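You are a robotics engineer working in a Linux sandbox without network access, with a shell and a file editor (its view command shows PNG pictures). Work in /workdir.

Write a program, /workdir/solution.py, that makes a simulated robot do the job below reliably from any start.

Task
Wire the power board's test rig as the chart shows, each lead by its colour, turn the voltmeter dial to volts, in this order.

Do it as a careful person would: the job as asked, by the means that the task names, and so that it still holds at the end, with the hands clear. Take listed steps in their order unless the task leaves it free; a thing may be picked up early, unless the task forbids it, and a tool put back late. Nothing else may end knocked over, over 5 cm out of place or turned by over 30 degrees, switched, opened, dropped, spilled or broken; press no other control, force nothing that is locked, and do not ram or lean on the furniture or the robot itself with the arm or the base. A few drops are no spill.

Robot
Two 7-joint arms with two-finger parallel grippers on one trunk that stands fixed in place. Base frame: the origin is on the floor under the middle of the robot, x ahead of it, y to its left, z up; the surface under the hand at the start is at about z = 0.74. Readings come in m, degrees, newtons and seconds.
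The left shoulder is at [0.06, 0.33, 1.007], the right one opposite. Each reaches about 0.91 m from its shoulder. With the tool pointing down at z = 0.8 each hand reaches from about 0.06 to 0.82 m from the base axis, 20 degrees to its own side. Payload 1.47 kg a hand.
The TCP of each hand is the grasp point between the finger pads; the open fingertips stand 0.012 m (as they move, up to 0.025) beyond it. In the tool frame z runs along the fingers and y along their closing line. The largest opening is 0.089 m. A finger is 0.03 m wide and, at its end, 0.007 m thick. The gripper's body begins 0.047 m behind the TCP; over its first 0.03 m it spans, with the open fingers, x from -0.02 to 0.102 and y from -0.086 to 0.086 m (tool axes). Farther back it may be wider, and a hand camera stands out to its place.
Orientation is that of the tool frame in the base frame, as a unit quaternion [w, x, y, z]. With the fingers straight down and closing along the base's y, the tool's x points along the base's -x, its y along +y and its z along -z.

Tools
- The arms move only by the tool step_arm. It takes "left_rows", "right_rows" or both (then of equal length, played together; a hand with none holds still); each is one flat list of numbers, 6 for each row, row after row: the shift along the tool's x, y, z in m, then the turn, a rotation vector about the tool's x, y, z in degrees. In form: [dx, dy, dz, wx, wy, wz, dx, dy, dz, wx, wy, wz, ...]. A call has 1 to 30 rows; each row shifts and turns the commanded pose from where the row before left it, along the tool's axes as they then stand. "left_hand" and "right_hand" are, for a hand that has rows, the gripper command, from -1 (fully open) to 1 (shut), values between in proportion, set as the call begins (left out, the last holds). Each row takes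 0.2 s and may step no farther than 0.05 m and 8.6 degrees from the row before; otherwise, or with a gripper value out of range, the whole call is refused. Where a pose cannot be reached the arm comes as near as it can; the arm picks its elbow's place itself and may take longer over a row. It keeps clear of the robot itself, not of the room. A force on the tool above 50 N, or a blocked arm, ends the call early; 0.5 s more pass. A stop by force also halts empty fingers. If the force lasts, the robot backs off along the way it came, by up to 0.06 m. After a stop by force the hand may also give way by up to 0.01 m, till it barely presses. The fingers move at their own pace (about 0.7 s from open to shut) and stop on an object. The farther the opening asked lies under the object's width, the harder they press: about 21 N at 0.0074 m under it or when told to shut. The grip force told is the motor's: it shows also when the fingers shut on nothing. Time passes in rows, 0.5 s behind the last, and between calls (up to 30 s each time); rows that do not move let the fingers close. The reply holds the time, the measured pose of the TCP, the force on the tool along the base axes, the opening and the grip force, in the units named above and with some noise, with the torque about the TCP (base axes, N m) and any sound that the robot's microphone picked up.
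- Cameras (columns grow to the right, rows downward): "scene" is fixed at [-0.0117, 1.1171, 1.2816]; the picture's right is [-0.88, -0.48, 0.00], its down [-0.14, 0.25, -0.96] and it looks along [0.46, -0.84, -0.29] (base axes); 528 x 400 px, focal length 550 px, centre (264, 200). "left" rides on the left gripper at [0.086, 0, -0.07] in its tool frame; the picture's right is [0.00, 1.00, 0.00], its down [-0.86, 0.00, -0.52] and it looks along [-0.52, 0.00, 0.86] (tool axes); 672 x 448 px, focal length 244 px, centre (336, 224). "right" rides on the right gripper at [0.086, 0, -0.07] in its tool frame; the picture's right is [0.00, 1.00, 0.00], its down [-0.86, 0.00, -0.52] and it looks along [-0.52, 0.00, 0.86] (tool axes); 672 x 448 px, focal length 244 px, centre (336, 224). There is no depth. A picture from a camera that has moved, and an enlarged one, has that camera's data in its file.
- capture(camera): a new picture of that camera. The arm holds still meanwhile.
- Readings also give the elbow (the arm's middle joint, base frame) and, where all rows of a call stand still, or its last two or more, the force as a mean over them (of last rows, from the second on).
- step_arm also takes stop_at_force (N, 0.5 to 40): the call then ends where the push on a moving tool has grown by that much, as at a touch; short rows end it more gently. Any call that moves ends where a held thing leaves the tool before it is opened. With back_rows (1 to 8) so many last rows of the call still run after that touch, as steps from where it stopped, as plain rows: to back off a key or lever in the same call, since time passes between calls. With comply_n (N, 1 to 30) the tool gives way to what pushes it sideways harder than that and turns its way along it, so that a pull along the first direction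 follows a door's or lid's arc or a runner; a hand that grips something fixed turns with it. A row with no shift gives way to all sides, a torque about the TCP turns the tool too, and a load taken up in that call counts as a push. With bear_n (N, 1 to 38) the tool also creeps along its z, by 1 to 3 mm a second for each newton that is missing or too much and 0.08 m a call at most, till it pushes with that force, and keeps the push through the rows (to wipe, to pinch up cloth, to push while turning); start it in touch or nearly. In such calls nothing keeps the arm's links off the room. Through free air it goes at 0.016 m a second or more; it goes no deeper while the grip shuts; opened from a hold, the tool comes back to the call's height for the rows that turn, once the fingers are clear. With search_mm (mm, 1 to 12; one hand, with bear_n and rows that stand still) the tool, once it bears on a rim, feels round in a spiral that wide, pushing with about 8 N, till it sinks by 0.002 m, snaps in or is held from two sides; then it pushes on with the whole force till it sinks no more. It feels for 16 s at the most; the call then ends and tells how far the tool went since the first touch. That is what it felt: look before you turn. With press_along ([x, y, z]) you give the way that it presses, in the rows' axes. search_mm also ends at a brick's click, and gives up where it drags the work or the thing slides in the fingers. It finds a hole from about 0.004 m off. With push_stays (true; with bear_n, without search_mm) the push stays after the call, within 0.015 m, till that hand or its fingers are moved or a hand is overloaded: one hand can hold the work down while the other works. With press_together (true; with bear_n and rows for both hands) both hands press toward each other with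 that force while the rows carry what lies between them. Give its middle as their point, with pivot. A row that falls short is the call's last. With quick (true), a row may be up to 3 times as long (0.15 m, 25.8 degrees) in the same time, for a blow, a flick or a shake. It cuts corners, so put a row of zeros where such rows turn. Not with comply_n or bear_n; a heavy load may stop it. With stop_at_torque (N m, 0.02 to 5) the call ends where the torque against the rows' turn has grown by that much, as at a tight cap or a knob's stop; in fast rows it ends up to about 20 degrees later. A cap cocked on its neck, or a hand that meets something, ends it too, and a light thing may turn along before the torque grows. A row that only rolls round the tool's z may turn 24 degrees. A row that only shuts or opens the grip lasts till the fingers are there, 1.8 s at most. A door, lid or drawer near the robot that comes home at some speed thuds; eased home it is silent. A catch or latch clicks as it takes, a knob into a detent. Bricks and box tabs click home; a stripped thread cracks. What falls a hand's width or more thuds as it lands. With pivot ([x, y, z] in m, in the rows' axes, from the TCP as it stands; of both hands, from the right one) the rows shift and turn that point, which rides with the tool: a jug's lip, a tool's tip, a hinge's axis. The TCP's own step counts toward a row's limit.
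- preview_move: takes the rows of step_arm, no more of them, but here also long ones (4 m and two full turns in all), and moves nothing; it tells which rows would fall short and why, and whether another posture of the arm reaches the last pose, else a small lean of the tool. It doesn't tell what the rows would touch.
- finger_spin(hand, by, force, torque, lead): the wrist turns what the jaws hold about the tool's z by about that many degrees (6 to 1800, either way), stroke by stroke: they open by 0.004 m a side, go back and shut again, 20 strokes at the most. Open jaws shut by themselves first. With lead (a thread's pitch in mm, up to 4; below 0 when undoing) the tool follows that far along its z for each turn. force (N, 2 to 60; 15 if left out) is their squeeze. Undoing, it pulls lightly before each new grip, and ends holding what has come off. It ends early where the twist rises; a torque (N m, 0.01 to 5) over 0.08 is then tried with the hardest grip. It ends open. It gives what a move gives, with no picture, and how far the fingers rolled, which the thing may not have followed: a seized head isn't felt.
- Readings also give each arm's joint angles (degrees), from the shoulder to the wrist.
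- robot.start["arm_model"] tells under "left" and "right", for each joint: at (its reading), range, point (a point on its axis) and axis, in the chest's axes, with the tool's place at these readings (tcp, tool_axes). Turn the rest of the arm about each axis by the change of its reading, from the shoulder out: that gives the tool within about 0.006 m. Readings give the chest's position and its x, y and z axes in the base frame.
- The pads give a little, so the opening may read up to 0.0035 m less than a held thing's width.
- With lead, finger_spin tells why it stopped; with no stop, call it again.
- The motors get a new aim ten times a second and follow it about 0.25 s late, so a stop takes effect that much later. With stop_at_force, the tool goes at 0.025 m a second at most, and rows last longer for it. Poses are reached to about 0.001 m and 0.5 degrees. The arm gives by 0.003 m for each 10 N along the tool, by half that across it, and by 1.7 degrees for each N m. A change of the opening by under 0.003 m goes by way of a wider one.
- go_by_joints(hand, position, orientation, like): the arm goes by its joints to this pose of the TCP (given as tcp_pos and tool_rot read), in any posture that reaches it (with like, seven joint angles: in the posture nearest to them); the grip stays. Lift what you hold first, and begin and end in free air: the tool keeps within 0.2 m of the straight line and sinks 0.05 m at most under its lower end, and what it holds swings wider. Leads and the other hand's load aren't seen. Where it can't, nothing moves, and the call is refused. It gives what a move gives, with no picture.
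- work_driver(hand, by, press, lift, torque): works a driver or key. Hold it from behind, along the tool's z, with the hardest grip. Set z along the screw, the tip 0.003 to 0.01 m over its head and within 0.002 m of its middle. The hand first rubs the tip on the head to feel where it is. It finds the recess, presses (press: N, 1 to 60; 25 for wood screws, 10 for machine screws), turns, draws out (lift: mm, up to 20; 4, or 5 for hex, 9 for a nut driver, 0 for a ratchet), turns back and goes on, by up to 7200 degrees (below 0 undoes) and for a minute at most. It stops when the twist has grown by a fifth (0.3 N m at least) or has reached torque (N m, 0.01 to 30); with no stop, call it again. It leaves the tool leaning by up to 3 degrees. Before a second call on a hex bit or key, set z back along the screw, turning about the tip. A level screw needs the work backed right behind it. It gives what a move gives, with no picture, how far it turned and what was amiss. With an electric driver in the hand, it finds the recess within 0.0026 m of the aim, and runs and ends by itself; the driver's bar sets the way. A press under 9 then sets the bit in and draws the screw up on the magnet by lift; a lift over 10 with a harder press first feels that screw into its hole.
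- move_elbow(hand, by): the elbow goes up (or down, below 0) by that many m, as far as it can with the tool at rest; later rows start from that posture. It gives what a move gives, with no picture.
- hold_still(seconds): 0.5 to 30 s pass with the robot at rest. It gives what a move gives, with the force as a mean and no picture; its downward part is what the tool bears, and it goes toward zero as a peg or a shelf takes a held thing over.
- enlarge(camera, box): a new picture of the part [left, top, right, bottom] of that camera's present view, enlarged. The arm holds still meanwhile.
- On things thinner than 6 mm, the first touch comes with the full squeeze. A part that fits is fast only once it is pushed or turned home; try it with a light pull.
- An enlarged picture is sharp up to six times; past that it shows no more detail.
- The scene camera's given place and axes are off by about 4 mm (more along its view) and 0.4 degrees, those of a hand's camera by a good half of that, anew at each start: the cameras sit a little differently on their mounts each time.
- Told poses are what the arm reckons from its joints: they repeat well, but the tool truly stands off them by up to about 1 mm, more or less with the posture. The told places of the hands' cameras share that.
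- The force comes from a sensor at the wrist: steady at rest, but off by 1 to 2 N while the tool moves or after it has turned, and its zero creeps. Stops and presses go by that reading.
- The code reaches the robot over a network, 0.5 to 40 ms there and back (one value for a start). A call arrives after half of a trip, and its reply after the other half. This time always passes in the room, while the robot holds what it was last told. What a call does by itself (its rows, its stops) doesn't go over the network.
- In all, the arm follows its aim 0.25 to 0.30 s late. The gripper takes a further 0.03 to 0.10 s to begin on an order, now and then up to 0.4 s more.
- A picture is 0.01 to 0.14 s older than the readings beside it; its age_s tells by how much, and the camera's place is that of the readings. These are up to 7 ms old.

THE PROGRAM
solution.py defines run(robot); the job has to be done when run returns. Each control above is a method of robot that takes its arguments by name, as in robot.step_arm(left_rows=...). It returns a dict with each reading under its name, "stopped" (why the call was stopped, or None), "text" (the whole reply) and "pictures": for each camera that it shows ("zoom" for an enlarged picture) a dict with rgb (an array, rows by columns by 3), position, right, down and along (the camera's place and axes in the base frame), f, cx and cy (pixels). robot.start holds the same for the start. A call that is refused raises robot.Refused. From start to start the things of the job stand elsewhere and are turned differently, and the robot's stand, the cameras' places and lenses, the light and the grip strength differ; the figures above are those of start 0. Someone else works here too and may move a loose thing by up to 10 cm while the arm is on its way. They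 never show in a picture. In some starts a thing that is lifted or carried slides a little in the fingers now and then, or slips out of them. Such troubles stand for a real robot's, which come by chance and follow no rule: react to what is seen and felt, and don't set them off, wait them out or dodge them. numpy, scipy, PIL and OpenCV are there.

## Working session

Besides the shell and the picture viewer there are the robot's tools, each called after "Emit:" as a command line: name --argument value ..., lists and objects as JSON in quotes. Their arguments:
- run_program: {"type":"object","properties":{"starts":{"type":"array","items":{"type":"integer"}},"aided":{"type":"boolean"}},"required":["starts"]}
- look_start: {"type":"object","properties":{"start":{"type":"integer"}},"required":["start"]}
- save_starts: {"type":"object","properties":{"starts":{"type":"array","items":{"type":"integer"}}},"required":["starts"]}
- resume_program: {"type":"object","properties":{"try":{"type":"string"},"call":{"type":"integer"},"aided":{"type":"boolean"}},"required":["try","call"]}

Start 0 reads:
time: 0.0
left_tcp_pos: [0.374, 0.1152, 1.1441]
left_tool_rot: [0.0, 0.0, 1.0, 0.0]
left_contact_force: [0.0, 0.0, 0.0]
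left_wrist_torque: [0.0, 0.0, 0.0]
left_opening: 0.0887
left_gripper_force: 0.1
left_joint angles: [52.1, -17.6, -14.0, 105.0, -4.2, 92.1, -141.5]
left_elbow: [0.0451, 0.3688, 1.302]
right_tcp_pos: [0.3515, -0.174, 1.1227]
right_tool_rot: [0.0, 0.001, 1.0, 0.0]
right_contact_force: [0.0, 0.0, 0.0]
right_wrist_torque: [0.0, 0.0, 0.0]
right_opening: 0.0887
right_gripper_force: 0.0
right_joint angles: [61.8, -30.8, -23.4, 116.9, -11.7, 91.7, -138.9]
right_elbow: [0.027, -0.4351, 1.2829]
chest position: [0.0002, 0.0, 1.007]
chest axes: [[1.0, 0.0004, 0.0], [-0.0004, 1.0, 0.0], [0.0, 0.0, 1.0]]
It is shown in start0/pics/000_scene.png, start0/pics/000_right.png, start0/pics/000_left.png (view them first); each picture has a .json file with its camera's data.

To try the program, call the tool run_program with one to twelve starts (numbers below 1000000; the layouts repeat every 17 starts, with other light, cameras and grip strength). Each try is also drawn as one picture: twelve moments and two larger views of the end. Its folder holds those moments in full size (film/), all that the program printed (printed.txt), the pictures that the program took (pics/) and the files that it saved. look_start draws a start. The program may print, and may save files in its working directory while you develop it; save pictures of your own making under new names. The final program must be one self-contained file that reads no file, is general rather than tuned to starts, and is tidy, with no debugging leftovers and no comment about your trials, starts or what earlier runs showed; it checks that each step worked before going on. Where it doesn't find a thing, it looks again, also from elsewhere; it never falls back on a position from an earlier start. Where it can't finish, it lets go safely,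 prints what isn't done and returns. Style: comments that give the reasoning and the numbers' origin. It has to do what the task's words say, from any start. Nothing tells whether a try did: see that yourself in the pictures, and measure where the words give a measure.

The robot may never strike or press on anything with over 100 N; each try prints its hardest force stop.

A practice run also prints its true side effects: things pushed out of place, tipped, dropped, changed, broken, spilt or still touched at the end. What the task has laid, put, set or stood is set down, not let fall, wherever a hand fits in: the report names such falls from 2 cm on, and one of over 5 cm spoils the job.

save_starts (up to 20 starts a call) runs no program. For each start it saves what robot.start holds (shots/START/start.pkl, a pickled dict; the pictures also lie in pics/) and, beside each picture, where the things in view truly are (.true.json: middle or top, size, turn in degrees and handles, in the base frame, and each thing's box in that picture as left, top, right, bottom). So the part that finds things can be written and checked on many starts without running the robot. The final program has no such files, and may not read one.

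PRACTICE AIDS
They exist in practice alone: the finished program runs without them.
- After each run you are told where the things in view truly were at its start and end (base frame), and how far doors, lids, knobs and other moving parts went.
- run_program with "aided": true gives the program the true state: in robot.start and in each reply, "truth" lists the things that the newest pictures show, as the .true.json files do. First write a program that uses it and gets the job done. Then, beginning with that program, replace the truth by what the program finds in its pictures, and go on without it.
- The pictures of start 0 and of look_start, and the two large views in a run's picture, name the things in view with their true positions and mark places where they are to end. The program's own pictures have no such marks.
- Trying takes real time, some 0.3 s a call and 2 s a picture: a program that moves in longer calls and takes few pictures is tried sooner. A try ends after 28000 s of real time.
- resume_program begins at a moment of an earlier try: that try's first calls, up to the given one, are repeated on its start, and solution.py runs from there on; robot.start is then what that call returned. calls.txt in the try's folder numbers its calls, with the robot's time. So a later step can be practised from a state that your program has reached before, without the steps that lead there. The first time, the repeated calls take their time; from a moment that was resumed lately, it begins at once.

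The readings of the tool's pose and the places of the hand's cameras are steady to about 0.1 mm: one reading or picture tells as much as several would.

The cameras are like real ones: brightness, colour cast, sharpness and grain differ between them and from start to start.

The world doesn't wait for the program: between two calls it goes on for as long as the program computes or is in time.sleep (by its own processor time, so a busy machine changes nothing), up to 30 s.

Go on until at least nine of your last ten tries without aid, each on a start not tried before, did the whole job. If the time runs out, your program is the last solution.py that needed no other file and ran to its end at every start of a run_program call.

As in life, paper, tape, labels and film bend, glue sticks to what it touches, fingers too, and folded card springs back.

```bash
cd /workdir; ls -laR . | head -50; cat start0/pics/*.json; nproc; free -g
```

```text
.:
total 16
drwxr-xr-x  4 agent agent 4096 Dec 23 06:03 .
drwxr-xr-x 22 root  root  4096 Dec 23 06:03 ..
drwxr-xr-x  2 agent agent 4096 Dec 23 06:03 pics
drwxr-xr-x  3 agent agent 4096 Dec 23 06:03 start0

./pics:
total 8
drwxr-xr-x 2 agent agent 4096 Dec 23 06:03 .
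drwxr-xr-x 4 agent agent 4096 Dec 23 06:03 ..

./start0:
total 12
drwxr-xr-x 3 agent agent 4096 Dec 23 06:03 .
drwxr-xr-x 4 agent agent 4096 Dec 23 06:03 ..
drwxr-xr-x 2 agent agent 4096 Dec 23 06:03 pics

./start0/pics:
total 1260
drwxr-xr-x 2 agent agent   4096 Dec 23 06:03 .
drwxr-xr-x 3 agent agent   4096 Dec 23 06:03 ..
-rw-r--r-- 1 agent agent    192 Jan  1  1970 000_left.json
-rw-r--r-- 1 agent agent 499233 Jan  1  1970 000_left.png
-rw-r--r-- 1 agent agent    196 Jan  1  1970 000_right.json
-rw-r--r-- 1 agent agent 420805 Jan  1  1970 000_right.png
-rw-r--r-- 1 agent agent    199 Jan  1  1970 000_scene.json
-rw-r--r-- 1 agent agent 346943 Jan  1  1970 000_scene.png
{"position": [0.2877, 0.115, 1.2146], "right": [0.0002, 1.0, -0.0004], "down": [0.8563, 0.0, 0.5165], "along": [0.5165, -0.0004, -0.8563], "f": 244.5, "cx": 336.0, "cy": 224.0, "age_s": 0.028}{"position": [0.266, -0.1732, 1.1928], "right": [0.0015, 1.0, -0.0008], "down": [0.8568, -0.0009, 0.5158], "along": [0.5158, -0.0014, -0.8568], "f": 244.5, "cx": 336.0, "cy": 224.0, "age_s": 0.02}{"position": [-0.0117, 1.1171, 1.2816], "right": [-0.8757, -0.4829, 0.0], "down": [-0.1385, 0.2512, -0.958], "along": [0.4626, -0.8389, -0.2868], "f": 549.5, "cx": 264.0, "cy": 200.0, "age_s": 0.014}2
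               total        used        free      shared  buff/cache   available
Mem:               3           0           3           0           0           3
Swap:              0           0           0
```

View /workdir/start0/pics/000_scene.png

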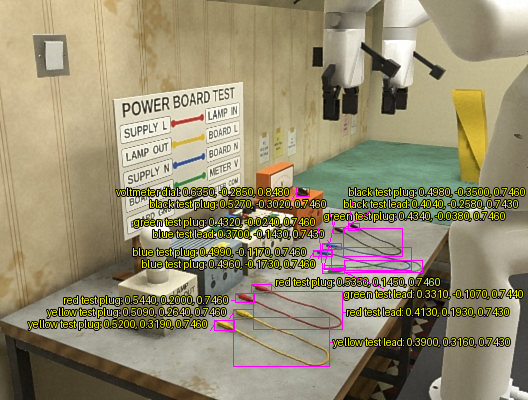

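View /workdir/start0/pics/000_right.png

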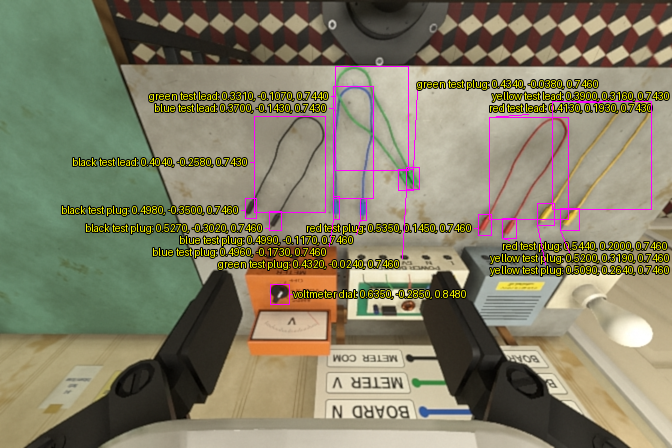

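View /workdir/start0/pics/000_left.png

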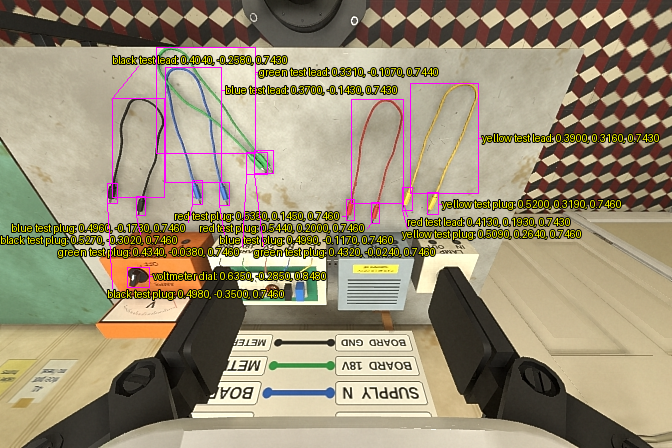

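Emit:
save_starts --starts '[0,1,2,3,4,5,6,7,8,9,10,11,12,13,14,15,16]'

```text
shots/0: start.pkl, pics/000_scene.true.json, pics/000_right.true.json, pics/000_left.true.json
shots/1: start.pkl, pics/000_scene.true.json, pics/000_right.true.json, pics/000_left.true.json
shots/2: start.pkl, pics/000_scene.true.json, pics/000_right.true.json, pics/000_left.true.json
shots/3: start.pkl, pics/000_scene.true.json, pics/000_right.true.json, pics/000_left.true.json
shots/4: start.pkl, pics/000_scene.true.json, pics/000_right.true.json, pics/000_left.true.json
shots/5: start.pkl, pics/000_scene.true.json, pics/000_right.true.json, pics/000_left.true.json
shots/6: start.pkl, pics/000_scene.true.json, pics/000_right.true.json, pics/000_left.true.json
shots/7: start.pkl, pics/000_scene.true.json, pics/000_right.true.json, pics/000_left.true.json
shots/8: start.pkl, pics/000_scene.true.json, pics/000_right.true.json, pics/000_left.true.json
shots/9: start.pkl, pics/000_scene.true.json, pics/000_right.true.json, pics/000_left.true.json
shots/10: start.pkl, pics/000_scene.true.json, pics/000_right.true.json, pics/000_left.true.json
shots/11: start.pkl, pics/000_scene.true.json, pics/000_right.true.json, pics/000_left.true.json
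shots/12: start.pkl, pics/000_scene.true.json, pics/000_right.true.json, pics/000_left.true.json
shots/13: start.pkl, pics/000_scene.true.json, pics/000_right.true.json, pics/000_left.true.json
shots/14: start.pkl, pics/000_scene.true.json, pics/000_right.true.json, pics/000_left.true.json
shots/15: start.pkl, pics/000_scene.true.json, pics/000_right.true.json, pics/000_left.true.json
shots/16: start.pkl, pics/000_scene.true.json, pics/000_right.true.json, pics/000_left.true.json
```

```bash
cd /workdir; ls -R shots | head -40; cat shots/0/pics/*scene.true.json; python -V; pip list 2>/dev/null; fc-list | head -20
```

```text
shots:
0
1
10
11
12
13
14
15
16
2
3
4
5
6
7
8
9

shots/0:
pics
start.pkl

shots/0/pics:
000_left.json
000_left.png
000_left.true.json
000_right.json
000_right.png
000_right.true.json
000_scene.json
000_scene.png
000_scene.true.json

shots/1:
pics
start.pkl

shots/1/pics:
000_left.json
{"time_s": 0.0, "things": [{"name": "red test lead", "centre": [0.413, 0.193, 0.743], "corners": [[0.329, 0.189, 0.742], [0.511, 0.149, 0.746], [0.52, 0.204, 0.746], [0.341, 0.229, 0.742]], "top_z": 0.746, "box": [253, 291, 342, 329]}, {"name": "red test plug", "centre": [0.544, 0.2, 0.746], "size": [0.012, 0.012, 0.052], "yaw": 81.0, "tilt": 90, "foot_top_z": [0.74, 0.752], "box": [235, 293, 254, 302]}, {"name": "red test plug", "centre": [0.535, 0.145, 0.746], "size": [0.012, 0.012, 0.052], "yaw": 81.0, "tilt": 90, "foot_top_z": [0.74, 0.752], "box": [251, 284, 271, 293]}, {"name": "yellow test lead", "centre": [0.39, 0.316, 0.743], "corners": [[0.304, 0.314, 0.742], [0.486, 0.269, 0.746], [0.496, 0.324, 0.746], [0.309, 0.352, 0.742]], "top_z": 0.746, "box": [233, 317, 329, 366]}, {"name": "yellow test plug", "centre": [0.52, 0.319, 0.746], "size": [0.012, 0.012, 0.052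], "yaw": 79.0, "tilt": 90, "foot_top_z": [0.74, 0.752], "box": [214, 320, 234, 330]}, {"name": "yellow test plug", "centre": [0.509, 0.264, 0.746], "size": [0.012, 0.012, 0.052], "yaw": 79.0, "tilt": 90, "foot_top_z": [0.74, 0.752], "box": [233, 309, 253, 319]}, {"name": "blue test lead", "centre": [0.37, -0.143, 0.743], "corners": [[0.284, -0.159, 0.742], [0.472, -0.173, 0.746], [0.475, -0.118, 0.746], [0.287, -0.121, 0.742]], "top_z": 0.746, "box": [331, 247, 411, 270]}, {"name": "blue test plug", "centre": [0.499, -0.117, 0.746], "size": [0.012, 0.012, 0.052], "yaw": 93.0, "tilt": 90, "foot_top_z": [0.74, 0.752], "box": [313, 250, 332, 256]}, {"name": "blue test plug", "centre": [0.496, -0.173, 0.746], "size": [0.012, 0.012, 0.052], "yaw": 90.0, "tilt": 90, "foot_top_z": [0.74, 0.752], "box": [322, 243, 341, 249]}, {"name": "green test lead", "centre": [0.331, -0.107, 0.744], "corners": [[0.254, -0.136, 0.742], [0.273, -0.172, 0.744], [0.415, -0.052, 0.746], [0.412, -0.037, 0.746]], "top_z": 0.747, "box": [344, 260, 422, 272]}, {"name": "green test plug", "centre": [0.432, -0.024, 0.746], "size": [0.012, 0.012, 0.052], "yaw": 124.0, "tilt": 90, "foot_top_z": [0.739, 0.753], "box": [322, 268, 344, 273]}, {"name": "green test plug", "centre": [0.434, -0.038, 0.746], "size": [0.012, 0.012, 0.052], "yaw": 128.0, "tilt": 90, "foot_top_z": [0.739, 0.753], "box": [324, 265, 345, 269]}, {"name": "black test lead", "centre": [0.404, -0.258, 0.743], "corners": [[0.325, -0.234, 0.742], [0.477, -0.337, 0.746], [0.507, -0.289, 0.746], [0.346, -0.195, 0.742]], "top_z": 0.746, "box": [343, 228, 402, 256]}, {"name": "black test plug", "centre": [0.527, -0.302, 0.746], "size": [0.012, 0.012, 0.052], "yaw": 58.0, "tilt": 90, "foot_top_z": [0.74, 0.752], "box": [333, 227, 344, 233]}, {"name":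 "black test plug", "centre": [0.498, -0.35, 0.746], "size": [0.012, 0.012, 0.052], "yaw": 58.0, "tilt": 90, "foot_top_z": [0.74, 0.752], "box": [348, 223, 359, 230]}, {"name": "voltmeter dial", "centre": [0.635, -0.285, 0.848], "handles": [[0.635, -0.285, 0.852]], "moves": "turns", "axis": [0.0, 0.0, -1.0], "pivot": [0.635, -0.285, 0.84], "now": 0.0, "shut_open": [0.0, 120.0], "box": [296, 187, 309, 196]}]}Python 3.13.15bash: fc-list: command not found
```

View /workdir/pics/m_scene0.png

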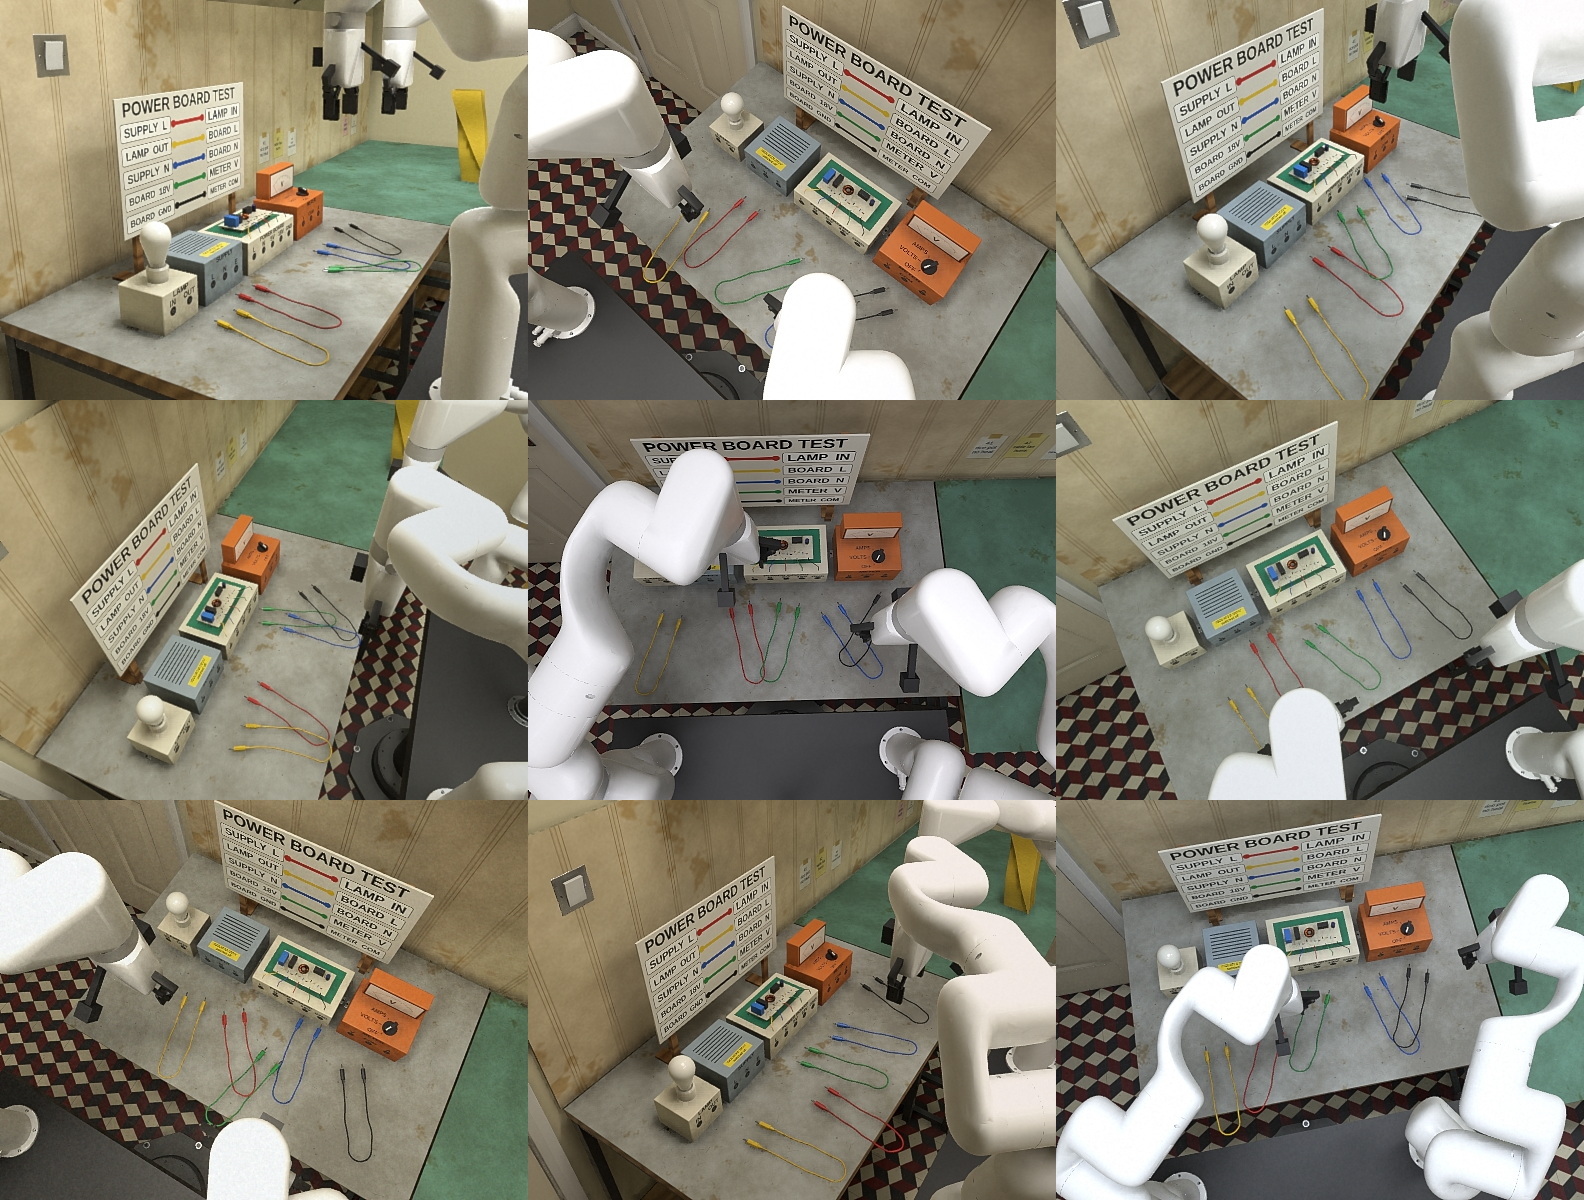

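View /workdir/pics/m_left0.png

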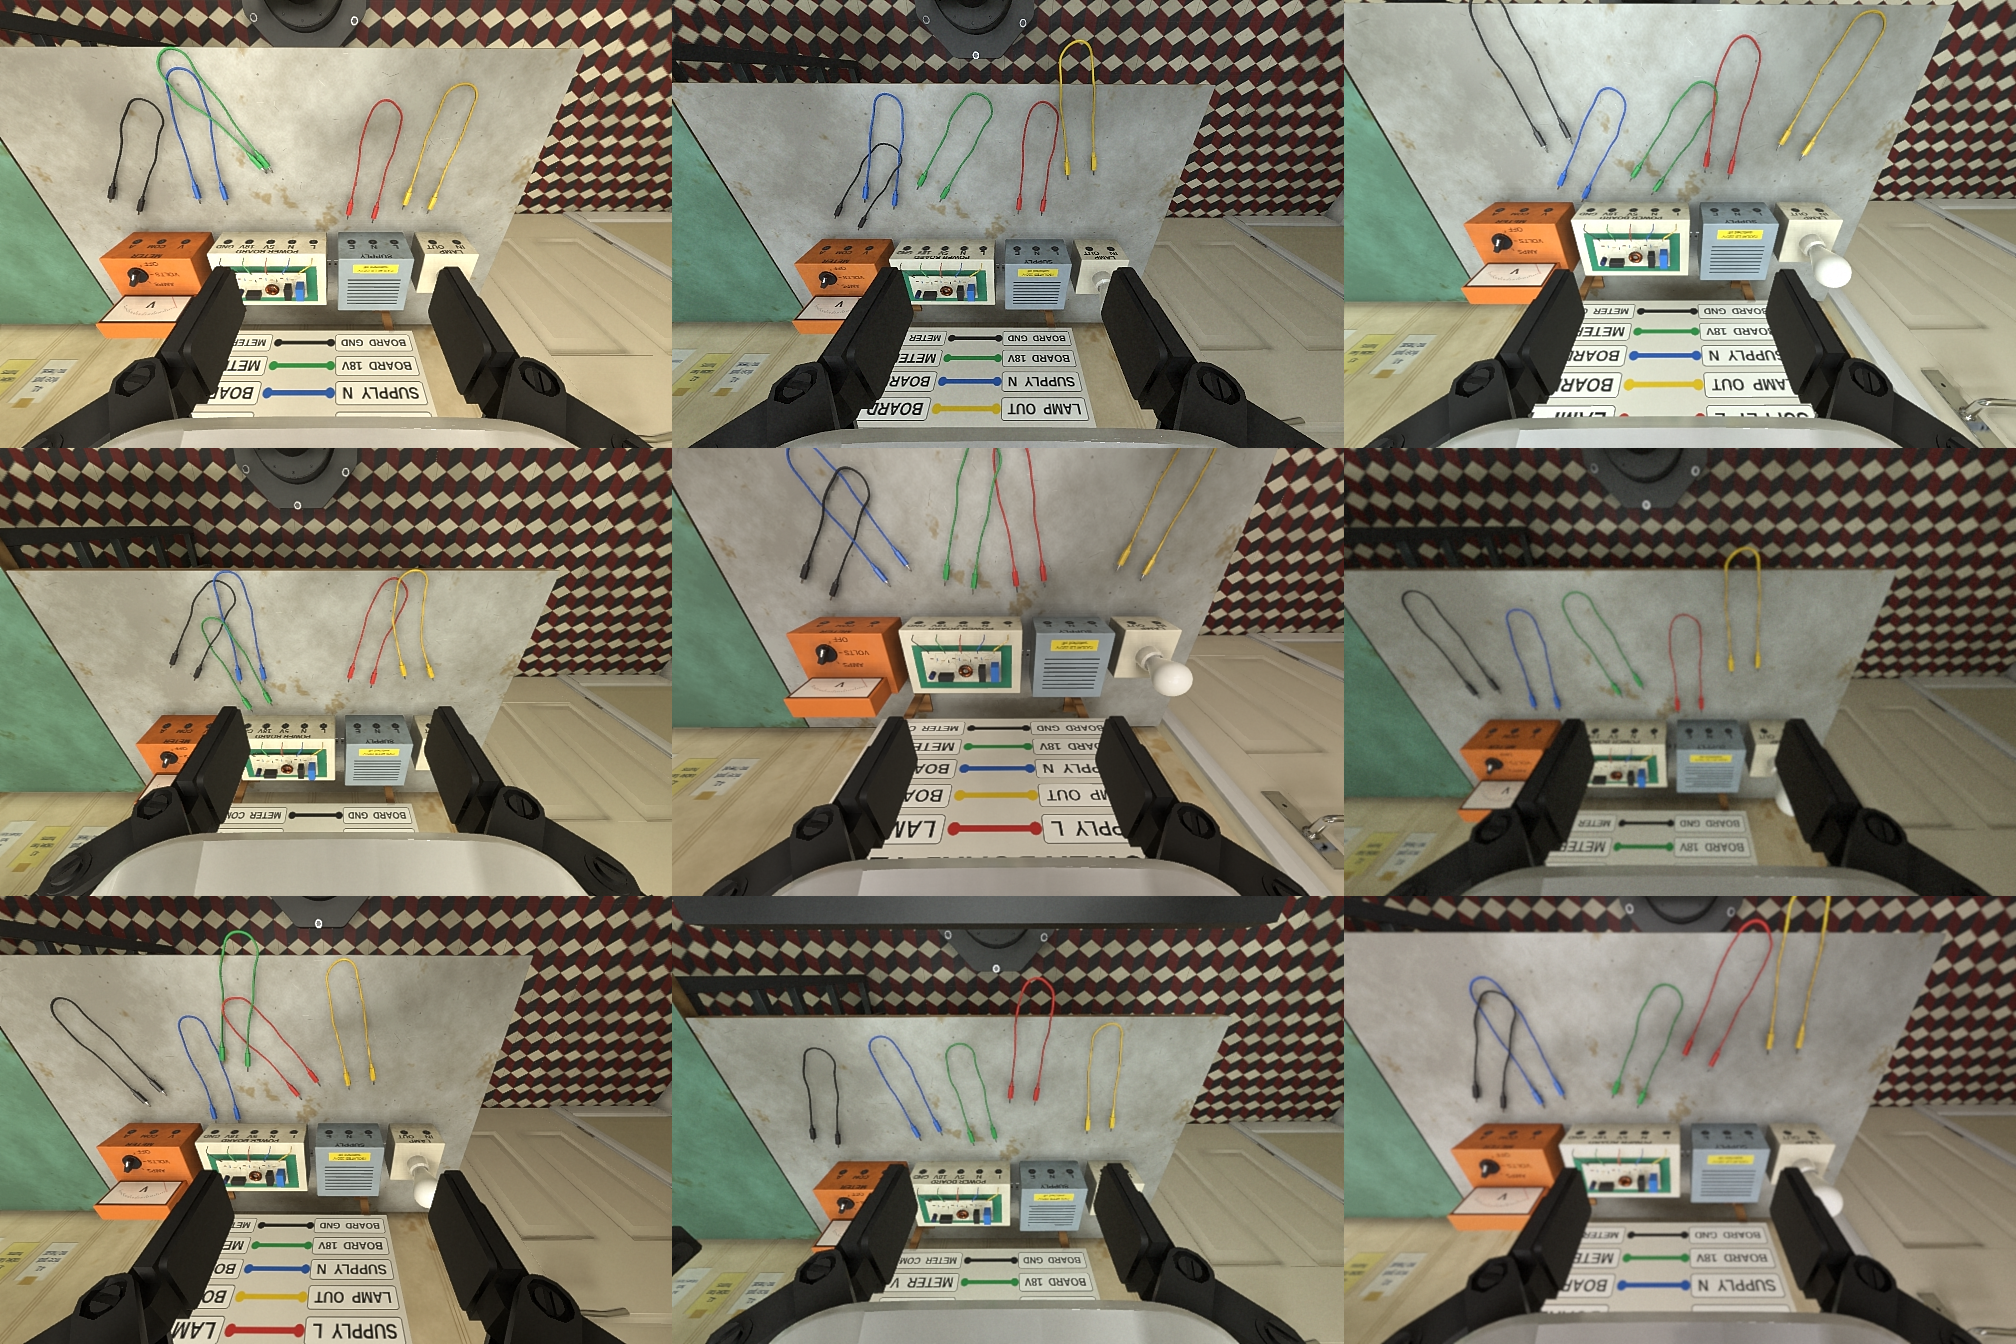

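View /workdir/pics/m_scene1.png

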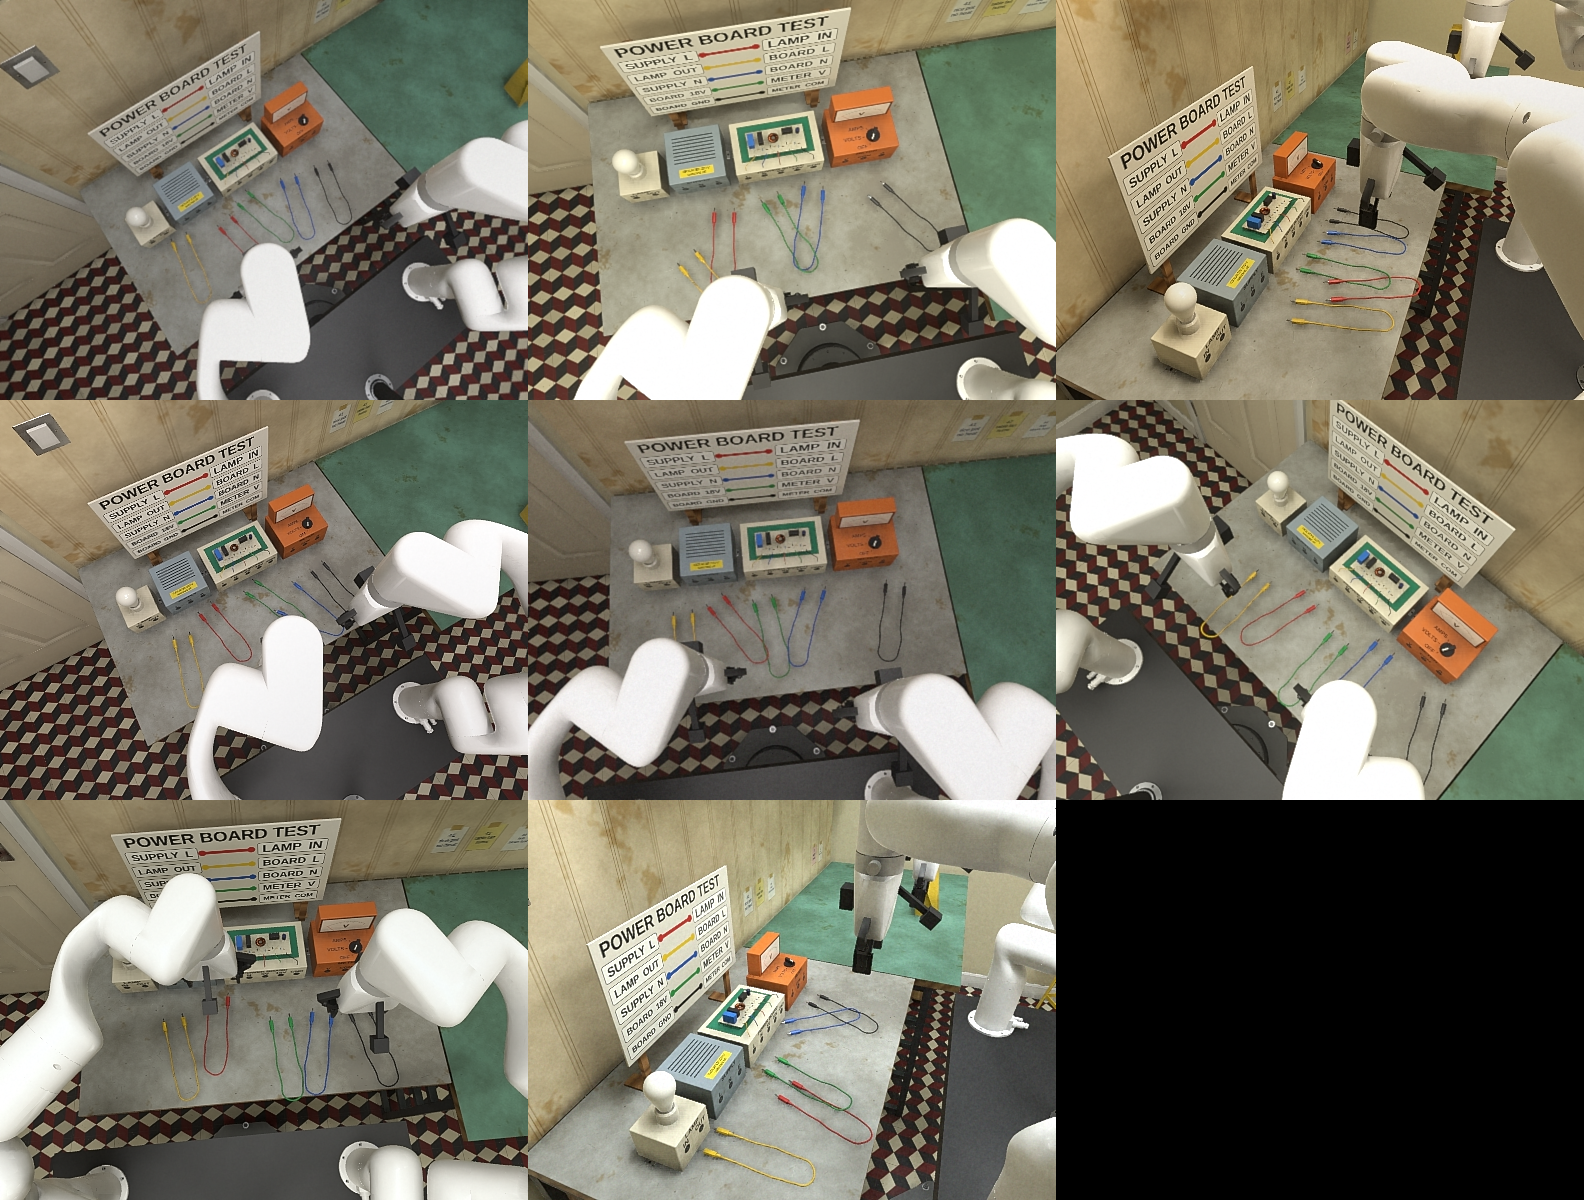

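View /workdir/pics/m_left1.png

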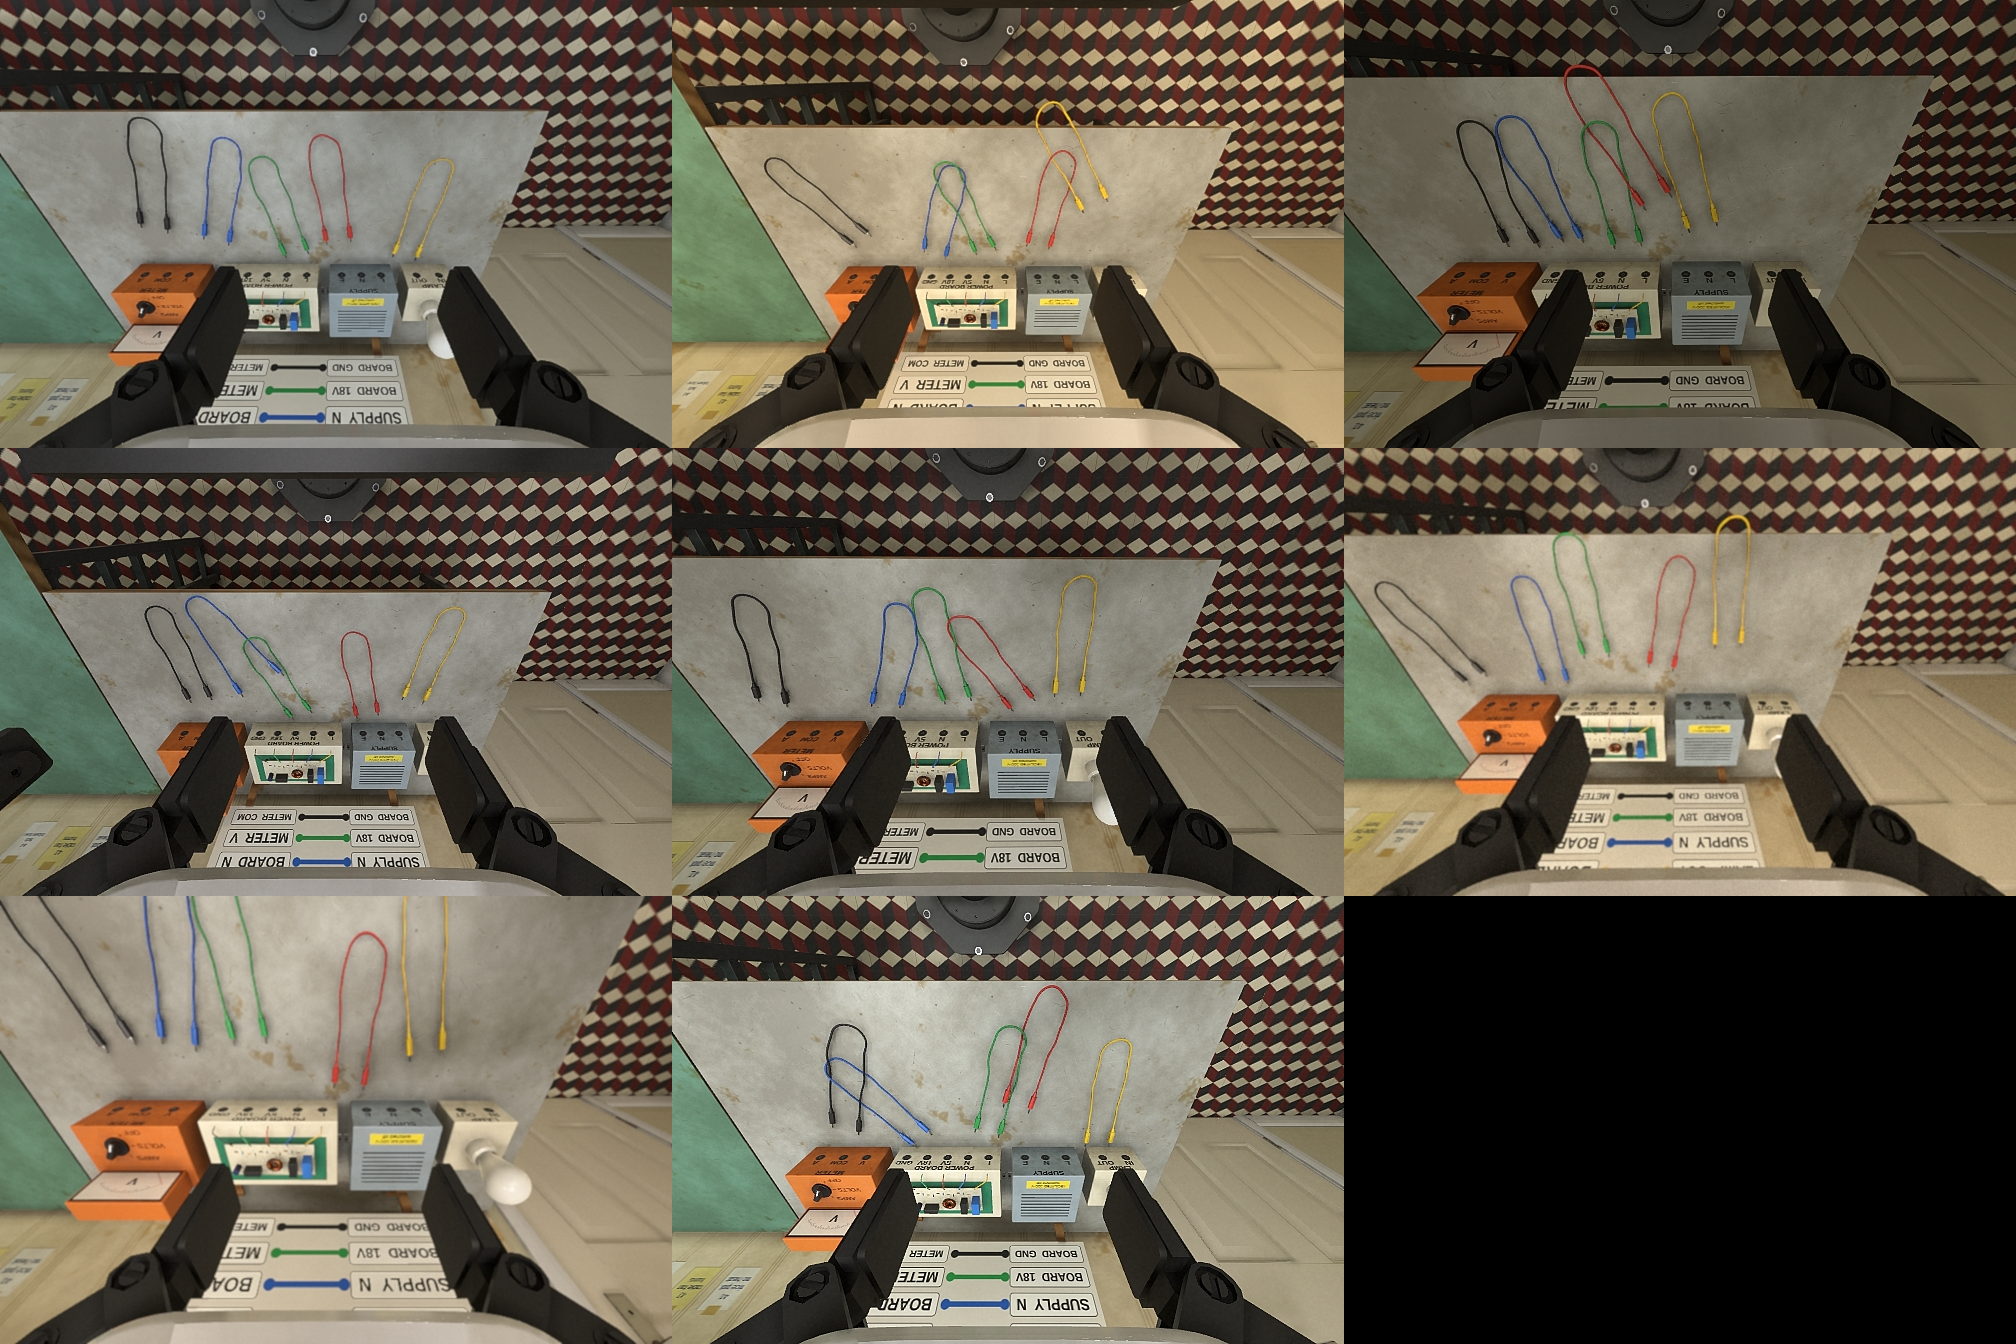

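```bash
cd /workdir; python - <<'E'
import json,pickle,numpy as np
for i in range(17):
    s=pickle.load(open(f'shots/{i}/start.pkl','rb'))
    th={}
    for c in ['scene','left','right']:
        for t in json.load(open(f'shots/{i}/pics/000_{c}.true.json'))['things']:
            th[(t['name'],tuple(t['centre']))]=t
    print(i,'L',s['left_tcp_pos'],'R',s['right_tcp_pos'],'chest',s['chest position'],'f',s['pictures']['left']['f'],s['pictures']['right']['f'], 'dial',[t['centre'] for t in th.values() if 'dial' in t['name']])
    print('    ',' '.join(f"{t['name'][:3]}({t['centre'][0]:.2f},{t['centre'][1]:.2f},{t['yaw']:.0f})" for t in th.values() if 'plug' in t['name']), set(t['centre'][2] for t in th.values() if 'plug' in t['name']), set(t['name'] for t in th.values() if 'test' not in t['name']))
E
```

```text
0 L [0.374, 0.1152, 1.1441] R [0.3515, -0.174, 1.1227] chest [0.0002, 0.0, 1.007] f 244.5 244.5 dial [[0.635, -0.285, 0.848]]
     red(0.54,0.20,81) red(0.54,0.14,81) yel(0.52,0.32,79) yel(0.51,0.26,79) blu(0.50,-0.12,93) blu(0.50,-0.17,90) gre(0.43,-0.02,124) gre(0.43,-0.04,128) bla(0.53,-0.30,58) bla(0.50,-0.35,58) {0.746} {'voltmeter dial'}
1 L [0.3703, 0.1258, 1.1907] R [0.3477, -0.1804, 1.1031] chest [-0.0001, 0.0, 1.007] f 244.5 244.5 dial [[0.685, -0.285, 0.848]]
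     red(0.55,0.21,86) red(0.54,0.15,86) yel(0.45,0.31,101) yel(0.46,0.25,101) blu(0.53,-0.14,72) blu(0.52,-0.20,69) gre(0.52,-0.02,56) gre(0.49,-0.06,56) bla(0.60,-0.23,53) bla(0.56,-0.28,54) {0.746} {'voltmeter dial'}
2 L [0.3852, 0.0709, 1.1785] R [0.3272, -0.2147, 1.1977] chest [-0.0002, 0.0001, 1.0068] f 244.5 244.5 dial [[0.585, -0.285, 0.848]]
     red(0.46,0.18,83) red(0.45,0.13,85) yel(0.42,0.33,68) yel(0.40,0.28,68) blu(0.52,-0.14,57) blu(0.49,-0.18,57) gre(0.51,0.03,54) gre(0.47,-0.02,54) bla(0.39,-0.15,107) bla(0.41,-0.20,107) {0.746} {'voltmeter dial'}
3 L [0.3623, 0.1484, 1.1433] R [0.3537, -0.1696, 1.1438] chest [-0.0001, 0.0002, 1.0071] f 244.5 244.5 dial [[0.735, -0.235, 0.848]]
     red(0.58,0.23,82) red(0.57,0.18,78) yel(0.56,0.36,116) yel(0.56,0.30,109) blu(0.57,-0.02,93) blu(0.57,-0.07,87) gre(0.64,-0.02,108) gre(0.66,-0.07,110) bla(0.57,-0.17,57) bla(0.53,-0.21,57) {0.746} {'voltmeter dial'}
4 L [0.4576, 0.0652, 1.1978] R [0.3237, -0.2203, 1.1481] chest [0.0, -0.0, 1.007] f 244.5 244.5 dial [[0.585, -0.285, 0.848]]
     red(0.46,0.14,102) red(0.47,0.08,99) yel(0.45,0.35,72) yel(0.43,0.29,72) blu(0.43,-0.14,122) blu(0.46,-0.19,120) gre(0.47,-0.00,78) gre(0.46,-0.06,76) bla(0.49,-0.29,54) bla(0.45,-0.34,53) {0.746} {'voltmeter dial'}
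5 L [0.3689, 0.1318, 1.1306] R [0.3361, -0.2013, 1.1907] chest [-0.0001, -0.0001, 1.0071] f 244.5 244.5 dial [[0.735, -0.285, 0.848]]
     red(0.64,0.18,94) red(0.65,0.12,94) yel(0.53,0.29,99) yel(0.54,0.24,99) blu(0.64,-0.16,88) blu(0.64,-0.22,88) gre(0.58,0.04,114) gre(0.60,-0.02,114) bla(0.59,-0.29,104) bla(0.60,-0.35,104) {0.746} {'voltmeter dial'}
6 L [0.4581, 0.0644, 1.1922] R [0.3123, -0.237, 1.1551] chest [0.0001, -0.0001, 1.007] f 244.5 244.5 dial [[0.735, -0.385, 0.848]]
     red(0.57,0.02,124) red(0.61,-0.03,125) yel(0.57,0.14,103) yel(0.58,0.09,103) blu(0.67,-0.17,89) blu(0.67,-0.23,89) gre(0.54,-0.12,80) gre(0.52,-0.17,78) bla(0.60,-0.34,121) bla(0.63,-0.39,121) {0.746} {'voltmeter dial'}
7 L [0.3179, 0.039, 1.1551] R [0.4128, -0.269, 1.1181] chest [-0.0001, 0.0002, 1.0069] f 244.5 244.5 dial [[0.685, -0.335, 0.848]]
     red(0.46,0.10,84) red(0.45,0.05,84) yel(0.53,0.28,96) yel(0.53,0.23,96) blu(0.54,-0.12,106) blu(0.55,-0.18,106) gre(0.56,0.01,101) gre(0.57,-0.05,101) bla(0.57,-0.37,73) bla(0.56,-0.42,73) {0.746} {'voltmeter dial'}
8 L [0.3914, -0.0047, 1.1418] R [0.4168, -0.4536, 1.1608] chest [0.0, -0.0, 1.007] f 244.5 244.5 dial [[0.635, -0.385, 0.848]]
     red(0.45,0.06,67) red(0.43,0.01,67) yel(0.41,0.22,92) yel(0.41,0.16,92) blu(0.51,-0.25,103) blu(0.53,-0.30,105) gre(0.53,-0.09,65) gre(0.51,-0.14,65) bla(0.54,-0.38,71) bla(0.52,-0.43,70) {0.746} {'voltmeter dial'}
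9 L [0.3807, 0.0909, 1.1428] R [0.3207, -0.2258, 1.1814] chest [0.0, 0.0001, 1.007] f 244.5 244.5 dial [[0.735, -0.335, 0.848]]
     red(0.60,0.12,98) red(0.61,0.06,98) yel(0.66,0.28,80) yel(0.65,0.23,80) blu(0.61,-0.16,71) blu(0.59,-0.21,71) gre(0.64,0.01,104) gre(0.65,-0.04,104) bla(0.58,-0.29,74) bla(0.56,-0.34,74) {0.746} {'voltmeter dial'}
10 L [0.3519, 0.1703, 1.167] R [0.3599, -0.1544, 1.1298] chest [0.0001, -0.0001, 1.007] f 244.5 244.5 dial [[0.735, -0.185, 0.848]]
     red(0.61,0.28,80) red(0.60,0.23,80) yel(0.48,0.38,122) yel(0.51,0.34,121) blu(0.64,0.02,72) blu(0.62,-0.03,77) gre(0.61,0.14,113) gre(0.63,0.09,105) bla(0.58,-0.17,126) bla(0.61,-0.22,126) {0.746} {'voltmeter dial'}
11 L [0.3903, 0.0374, 1.083] R [0.2912, -0.2625, 1.1952] chest [0.0002, 0.0002, 1.0069] f 244.5 244.5 dial [[0.685, -0.385, 0.848]]
     red(0.47,0.01,118) red(0.49,-0.04,118) yel(0.53,0.10,106) yel(0.54,0.05,106) blu(0.57,-0.17,105) blu(0.56,-0.21,108) gre(0.57,-0.04,97) gre(0.58,-0.10,97) bla(0.58,-0.26,101) bla(0.57,-0.32,94) {0.746} {'voltmeter dial'}
12 L [0.3194, 0.0299, 1.1698] R [0.3409, -0.1913, 1.1532] chest [-0.0, 0.0001, 1.007] f 244.5 244.5 dial [[0.735, -0.335, 0.848]]
     red(0.64,0.14,102) red(0.65,0.08,102) yel(0.60,0.26,78) yel(0.59,0.20,78) blu(0.52,-0.11,129) blu(0.58,-0.21,110) gre(0.64,-0.04,119) gre(0.66,-0.10,118) bla(0.59,-0.29,98) bla(0.60,-0.34,98) {0.746} {'voltmeter dial'}
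13 L [0.3874, 0.0579, 1.1047] R [0.3039, -0.2471, 1.18] chest [-0.0001, -0.0, 1.0069] f 244.5 244.5 dial [[0.735, -0.385, 0.848]]
     red(0.61,0.11,125) red(0.64,0.06,123) yel(0.59,0.22,92) yel(0.60,0.16,92) blu(0.63,-0.17,67) blu(0.63,-0.23,67) gre(0.61,-0.02,103) gre(0.62,-0.08,100) bla(0.63,-0.42,75) bla(0.61,-0.47,75) {0.746} {'voltmeter dial'}
14 L [0.3691, 0.1325, 1.1656] R [0.3273, -0.2148, 1.1413] chest [-0.0002, -0.0, 1.007] f 244.5 244.5 dial [[0.685, -0.285, 0.848]]
     red(0.55,0.12,78) red(0.54,0.06,78) yel(0.49,0.26,93) yel(0.50,0.21,93) blu(0.59,-0.14,91) blu(0.59,-0.19,91) gre(0.52,-0.03,94) gre(0.52,-0.09,94) bla(0.57,-0.33,115) bla(0.59,-0.38,115) {0.746} {'voltmeter dial'}
15 L [0.4627, -0.0103, 1.1089] R [0.3672, -0.2805, 1.1316] chest [0.0001, -0.0001, 1.007] f 244.5 244.5 dial [[0.635, -0.385, 0.848]]
     red(0.55,0.05,85) red(0.54,-0.01,85) yel(0.48,0.18,101) yel(0.49,0.12,101) blu(0.47,-0.25,77) blu(0.46,-0.30,77) gre(0.46,-0.13,94) gre(0.46,-0.19,94) bla(0.46,-0.36,105) bla(0.48,-0.42,105) {0.746} {'voltmeter dial'}
16 L [0.3749, 0.1127, 1.1422] R [0.3236, -0.2202, 1.1395] chest [-0.0, -0.0, 1.007] f 244.5 244.5 dial [[0.685, -0.285, 0.848]]
     red(0.53,0.16,75) red(0.51,0.11,75) yel(0.61,0.35,91) yel(0.62,0.29,91) blu(0.59,-0.08,127) blu(0.62,-0.12,130) gre(0.59,0.10,75) gre(0.58,0.04,74) bla(0.58,-0.23,71) bla(0.56,-0.28,75) {0.746} {'voltmeter dial'}
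```

```bash
mkdir -p /workdir/dev; cd /workdir; cat > dev/base.py <<'E'
import numpy as np, cv2, pickle, time
from scipy.spatial.transform import Rotation as Rot
def q2R(q): return Rot.from_quat([q[1],q[2],q[3],q[0]]).as_matrix()
def R2q(R):
    q=Rot.from_matrix(R).as_quat(); return [q[3],q[0],q[1],q[2]]
DOWN=np.diag([-1.,1,-1])
def toolR(yaw=0,lean=0):
    return Rot.from_euler('z',yaw,degrees=True).as_matrix()@Rot.from_euler('y',-lean,degrees=True).as_matrix()@DOWN
class Bot:
    def __init__(s,robot): s.r=robot; s.last=robot.start; s.n=0; s.log=[]
    def pose(s,h): return np.array(s.last[h+'_tcp_pos']),q2R(s.last[h+'_tool_rot'])
    def rows(s,p0,R0,p1,R1,step=0.04,astep=8):
        rv=Rot.from_matrix(R0.T@R1).as_rotvec()
        n=int(max(1,np.ceil(np.linalg.norm(p1-p0)/step),np.ceil(np.degrees(np.linalg.norm(rv))/astep)))
        out=[];R=R0
        for i in range(n):
            out.append(list(R.T@(p1-p0)/n)+list(np.degrees(rv)/n)); R=R@Rot.from_rotvec(rv/n).as_matrix()
        return out
    def move(s,h,p,R=None,grip=None,step=0.04,**kw):
        p0,R0=s.pose(h)
        if R is None: R=R0
        rows=s.rows(p0,R0,np.array(p,float),R,step)
        while rows:
            a={h+'_rows':[float(x) for r in rows[:30] for x in r]}; rows=rows[30:]
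            if grip is not None: a[h+'_hand']=grip
            t=time.time()
            s.last=s.r.step_arm(**a,**kw)
            print('move',h,np.round(p,4),'->',s.last[h+'_tcp_pos'],'F',s.last[h+'_contact_force'],'open',s.last[h+'_opening'],s.last[h+'_gripper_force'],'stop',s.last['stopped'],'t',s.last['time'],list(s.last.get('pictures',{})),round(time.time()-t,2))
            if s.last['stopped']: break
        return s.last
    def snap(s,cam,name,box=None):
        r=s.r.capture(camera=cam) if box is None else s.r.enlarge(camera=cam,box=box)
        pic=r['pictures']['zoom' if box is not None else cam]
        d={k:v for k,v in r.items() if k!='pictures'}
        pickle.dump((dict(pic),d),open(name+'.pkl','wb'))
        return pic
E
cat dev/base.py > solution.py; cat >> solution.py <<'E'
def run(robot):
    b=Bot(robot)
    b.move('right',[0.35,-0.45,1.1])
    print(b.last['text'])
    for i,y in enumerate([0.25,0.09,-0.09]):
        b.move('left',[0.50,y,0.87],toolR(0,20))
        b.snap('left',f'a{i}')
        b.snap('left',f'az{i}',[224,120,448,269])
    b.move('left',[0.54,0.145,0.82],toolR(-9,0))
    b.snap('left','p0')
    b.snap('left','pz0',[280,150,392,225])
    b.move('left',[0.45,0.3,1.1],toolR(0,0))
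    b.move('right',[0.50,-0.29,0.87],toolR(0,20))
    b.snap('right','a3')
    b.snap('right','az3',[224,120,448,269])
    b.move('right',[0.50,-0.29,0.95],toolR(0,0))
    b.move('right',[0.635,-0.285,0.95],toolR(0,0))
    b.snap('right','d0')
    b.move('right',[0.45,-0.29,0.95],toolR(0,0))
    for g in [0.5,0,0.5,0.6,0.7,0.8,1]:
        b.move('right',b.pose('right')[0],grip=g)
    print(b.last['text'])
E
```

```text
(no output)
```

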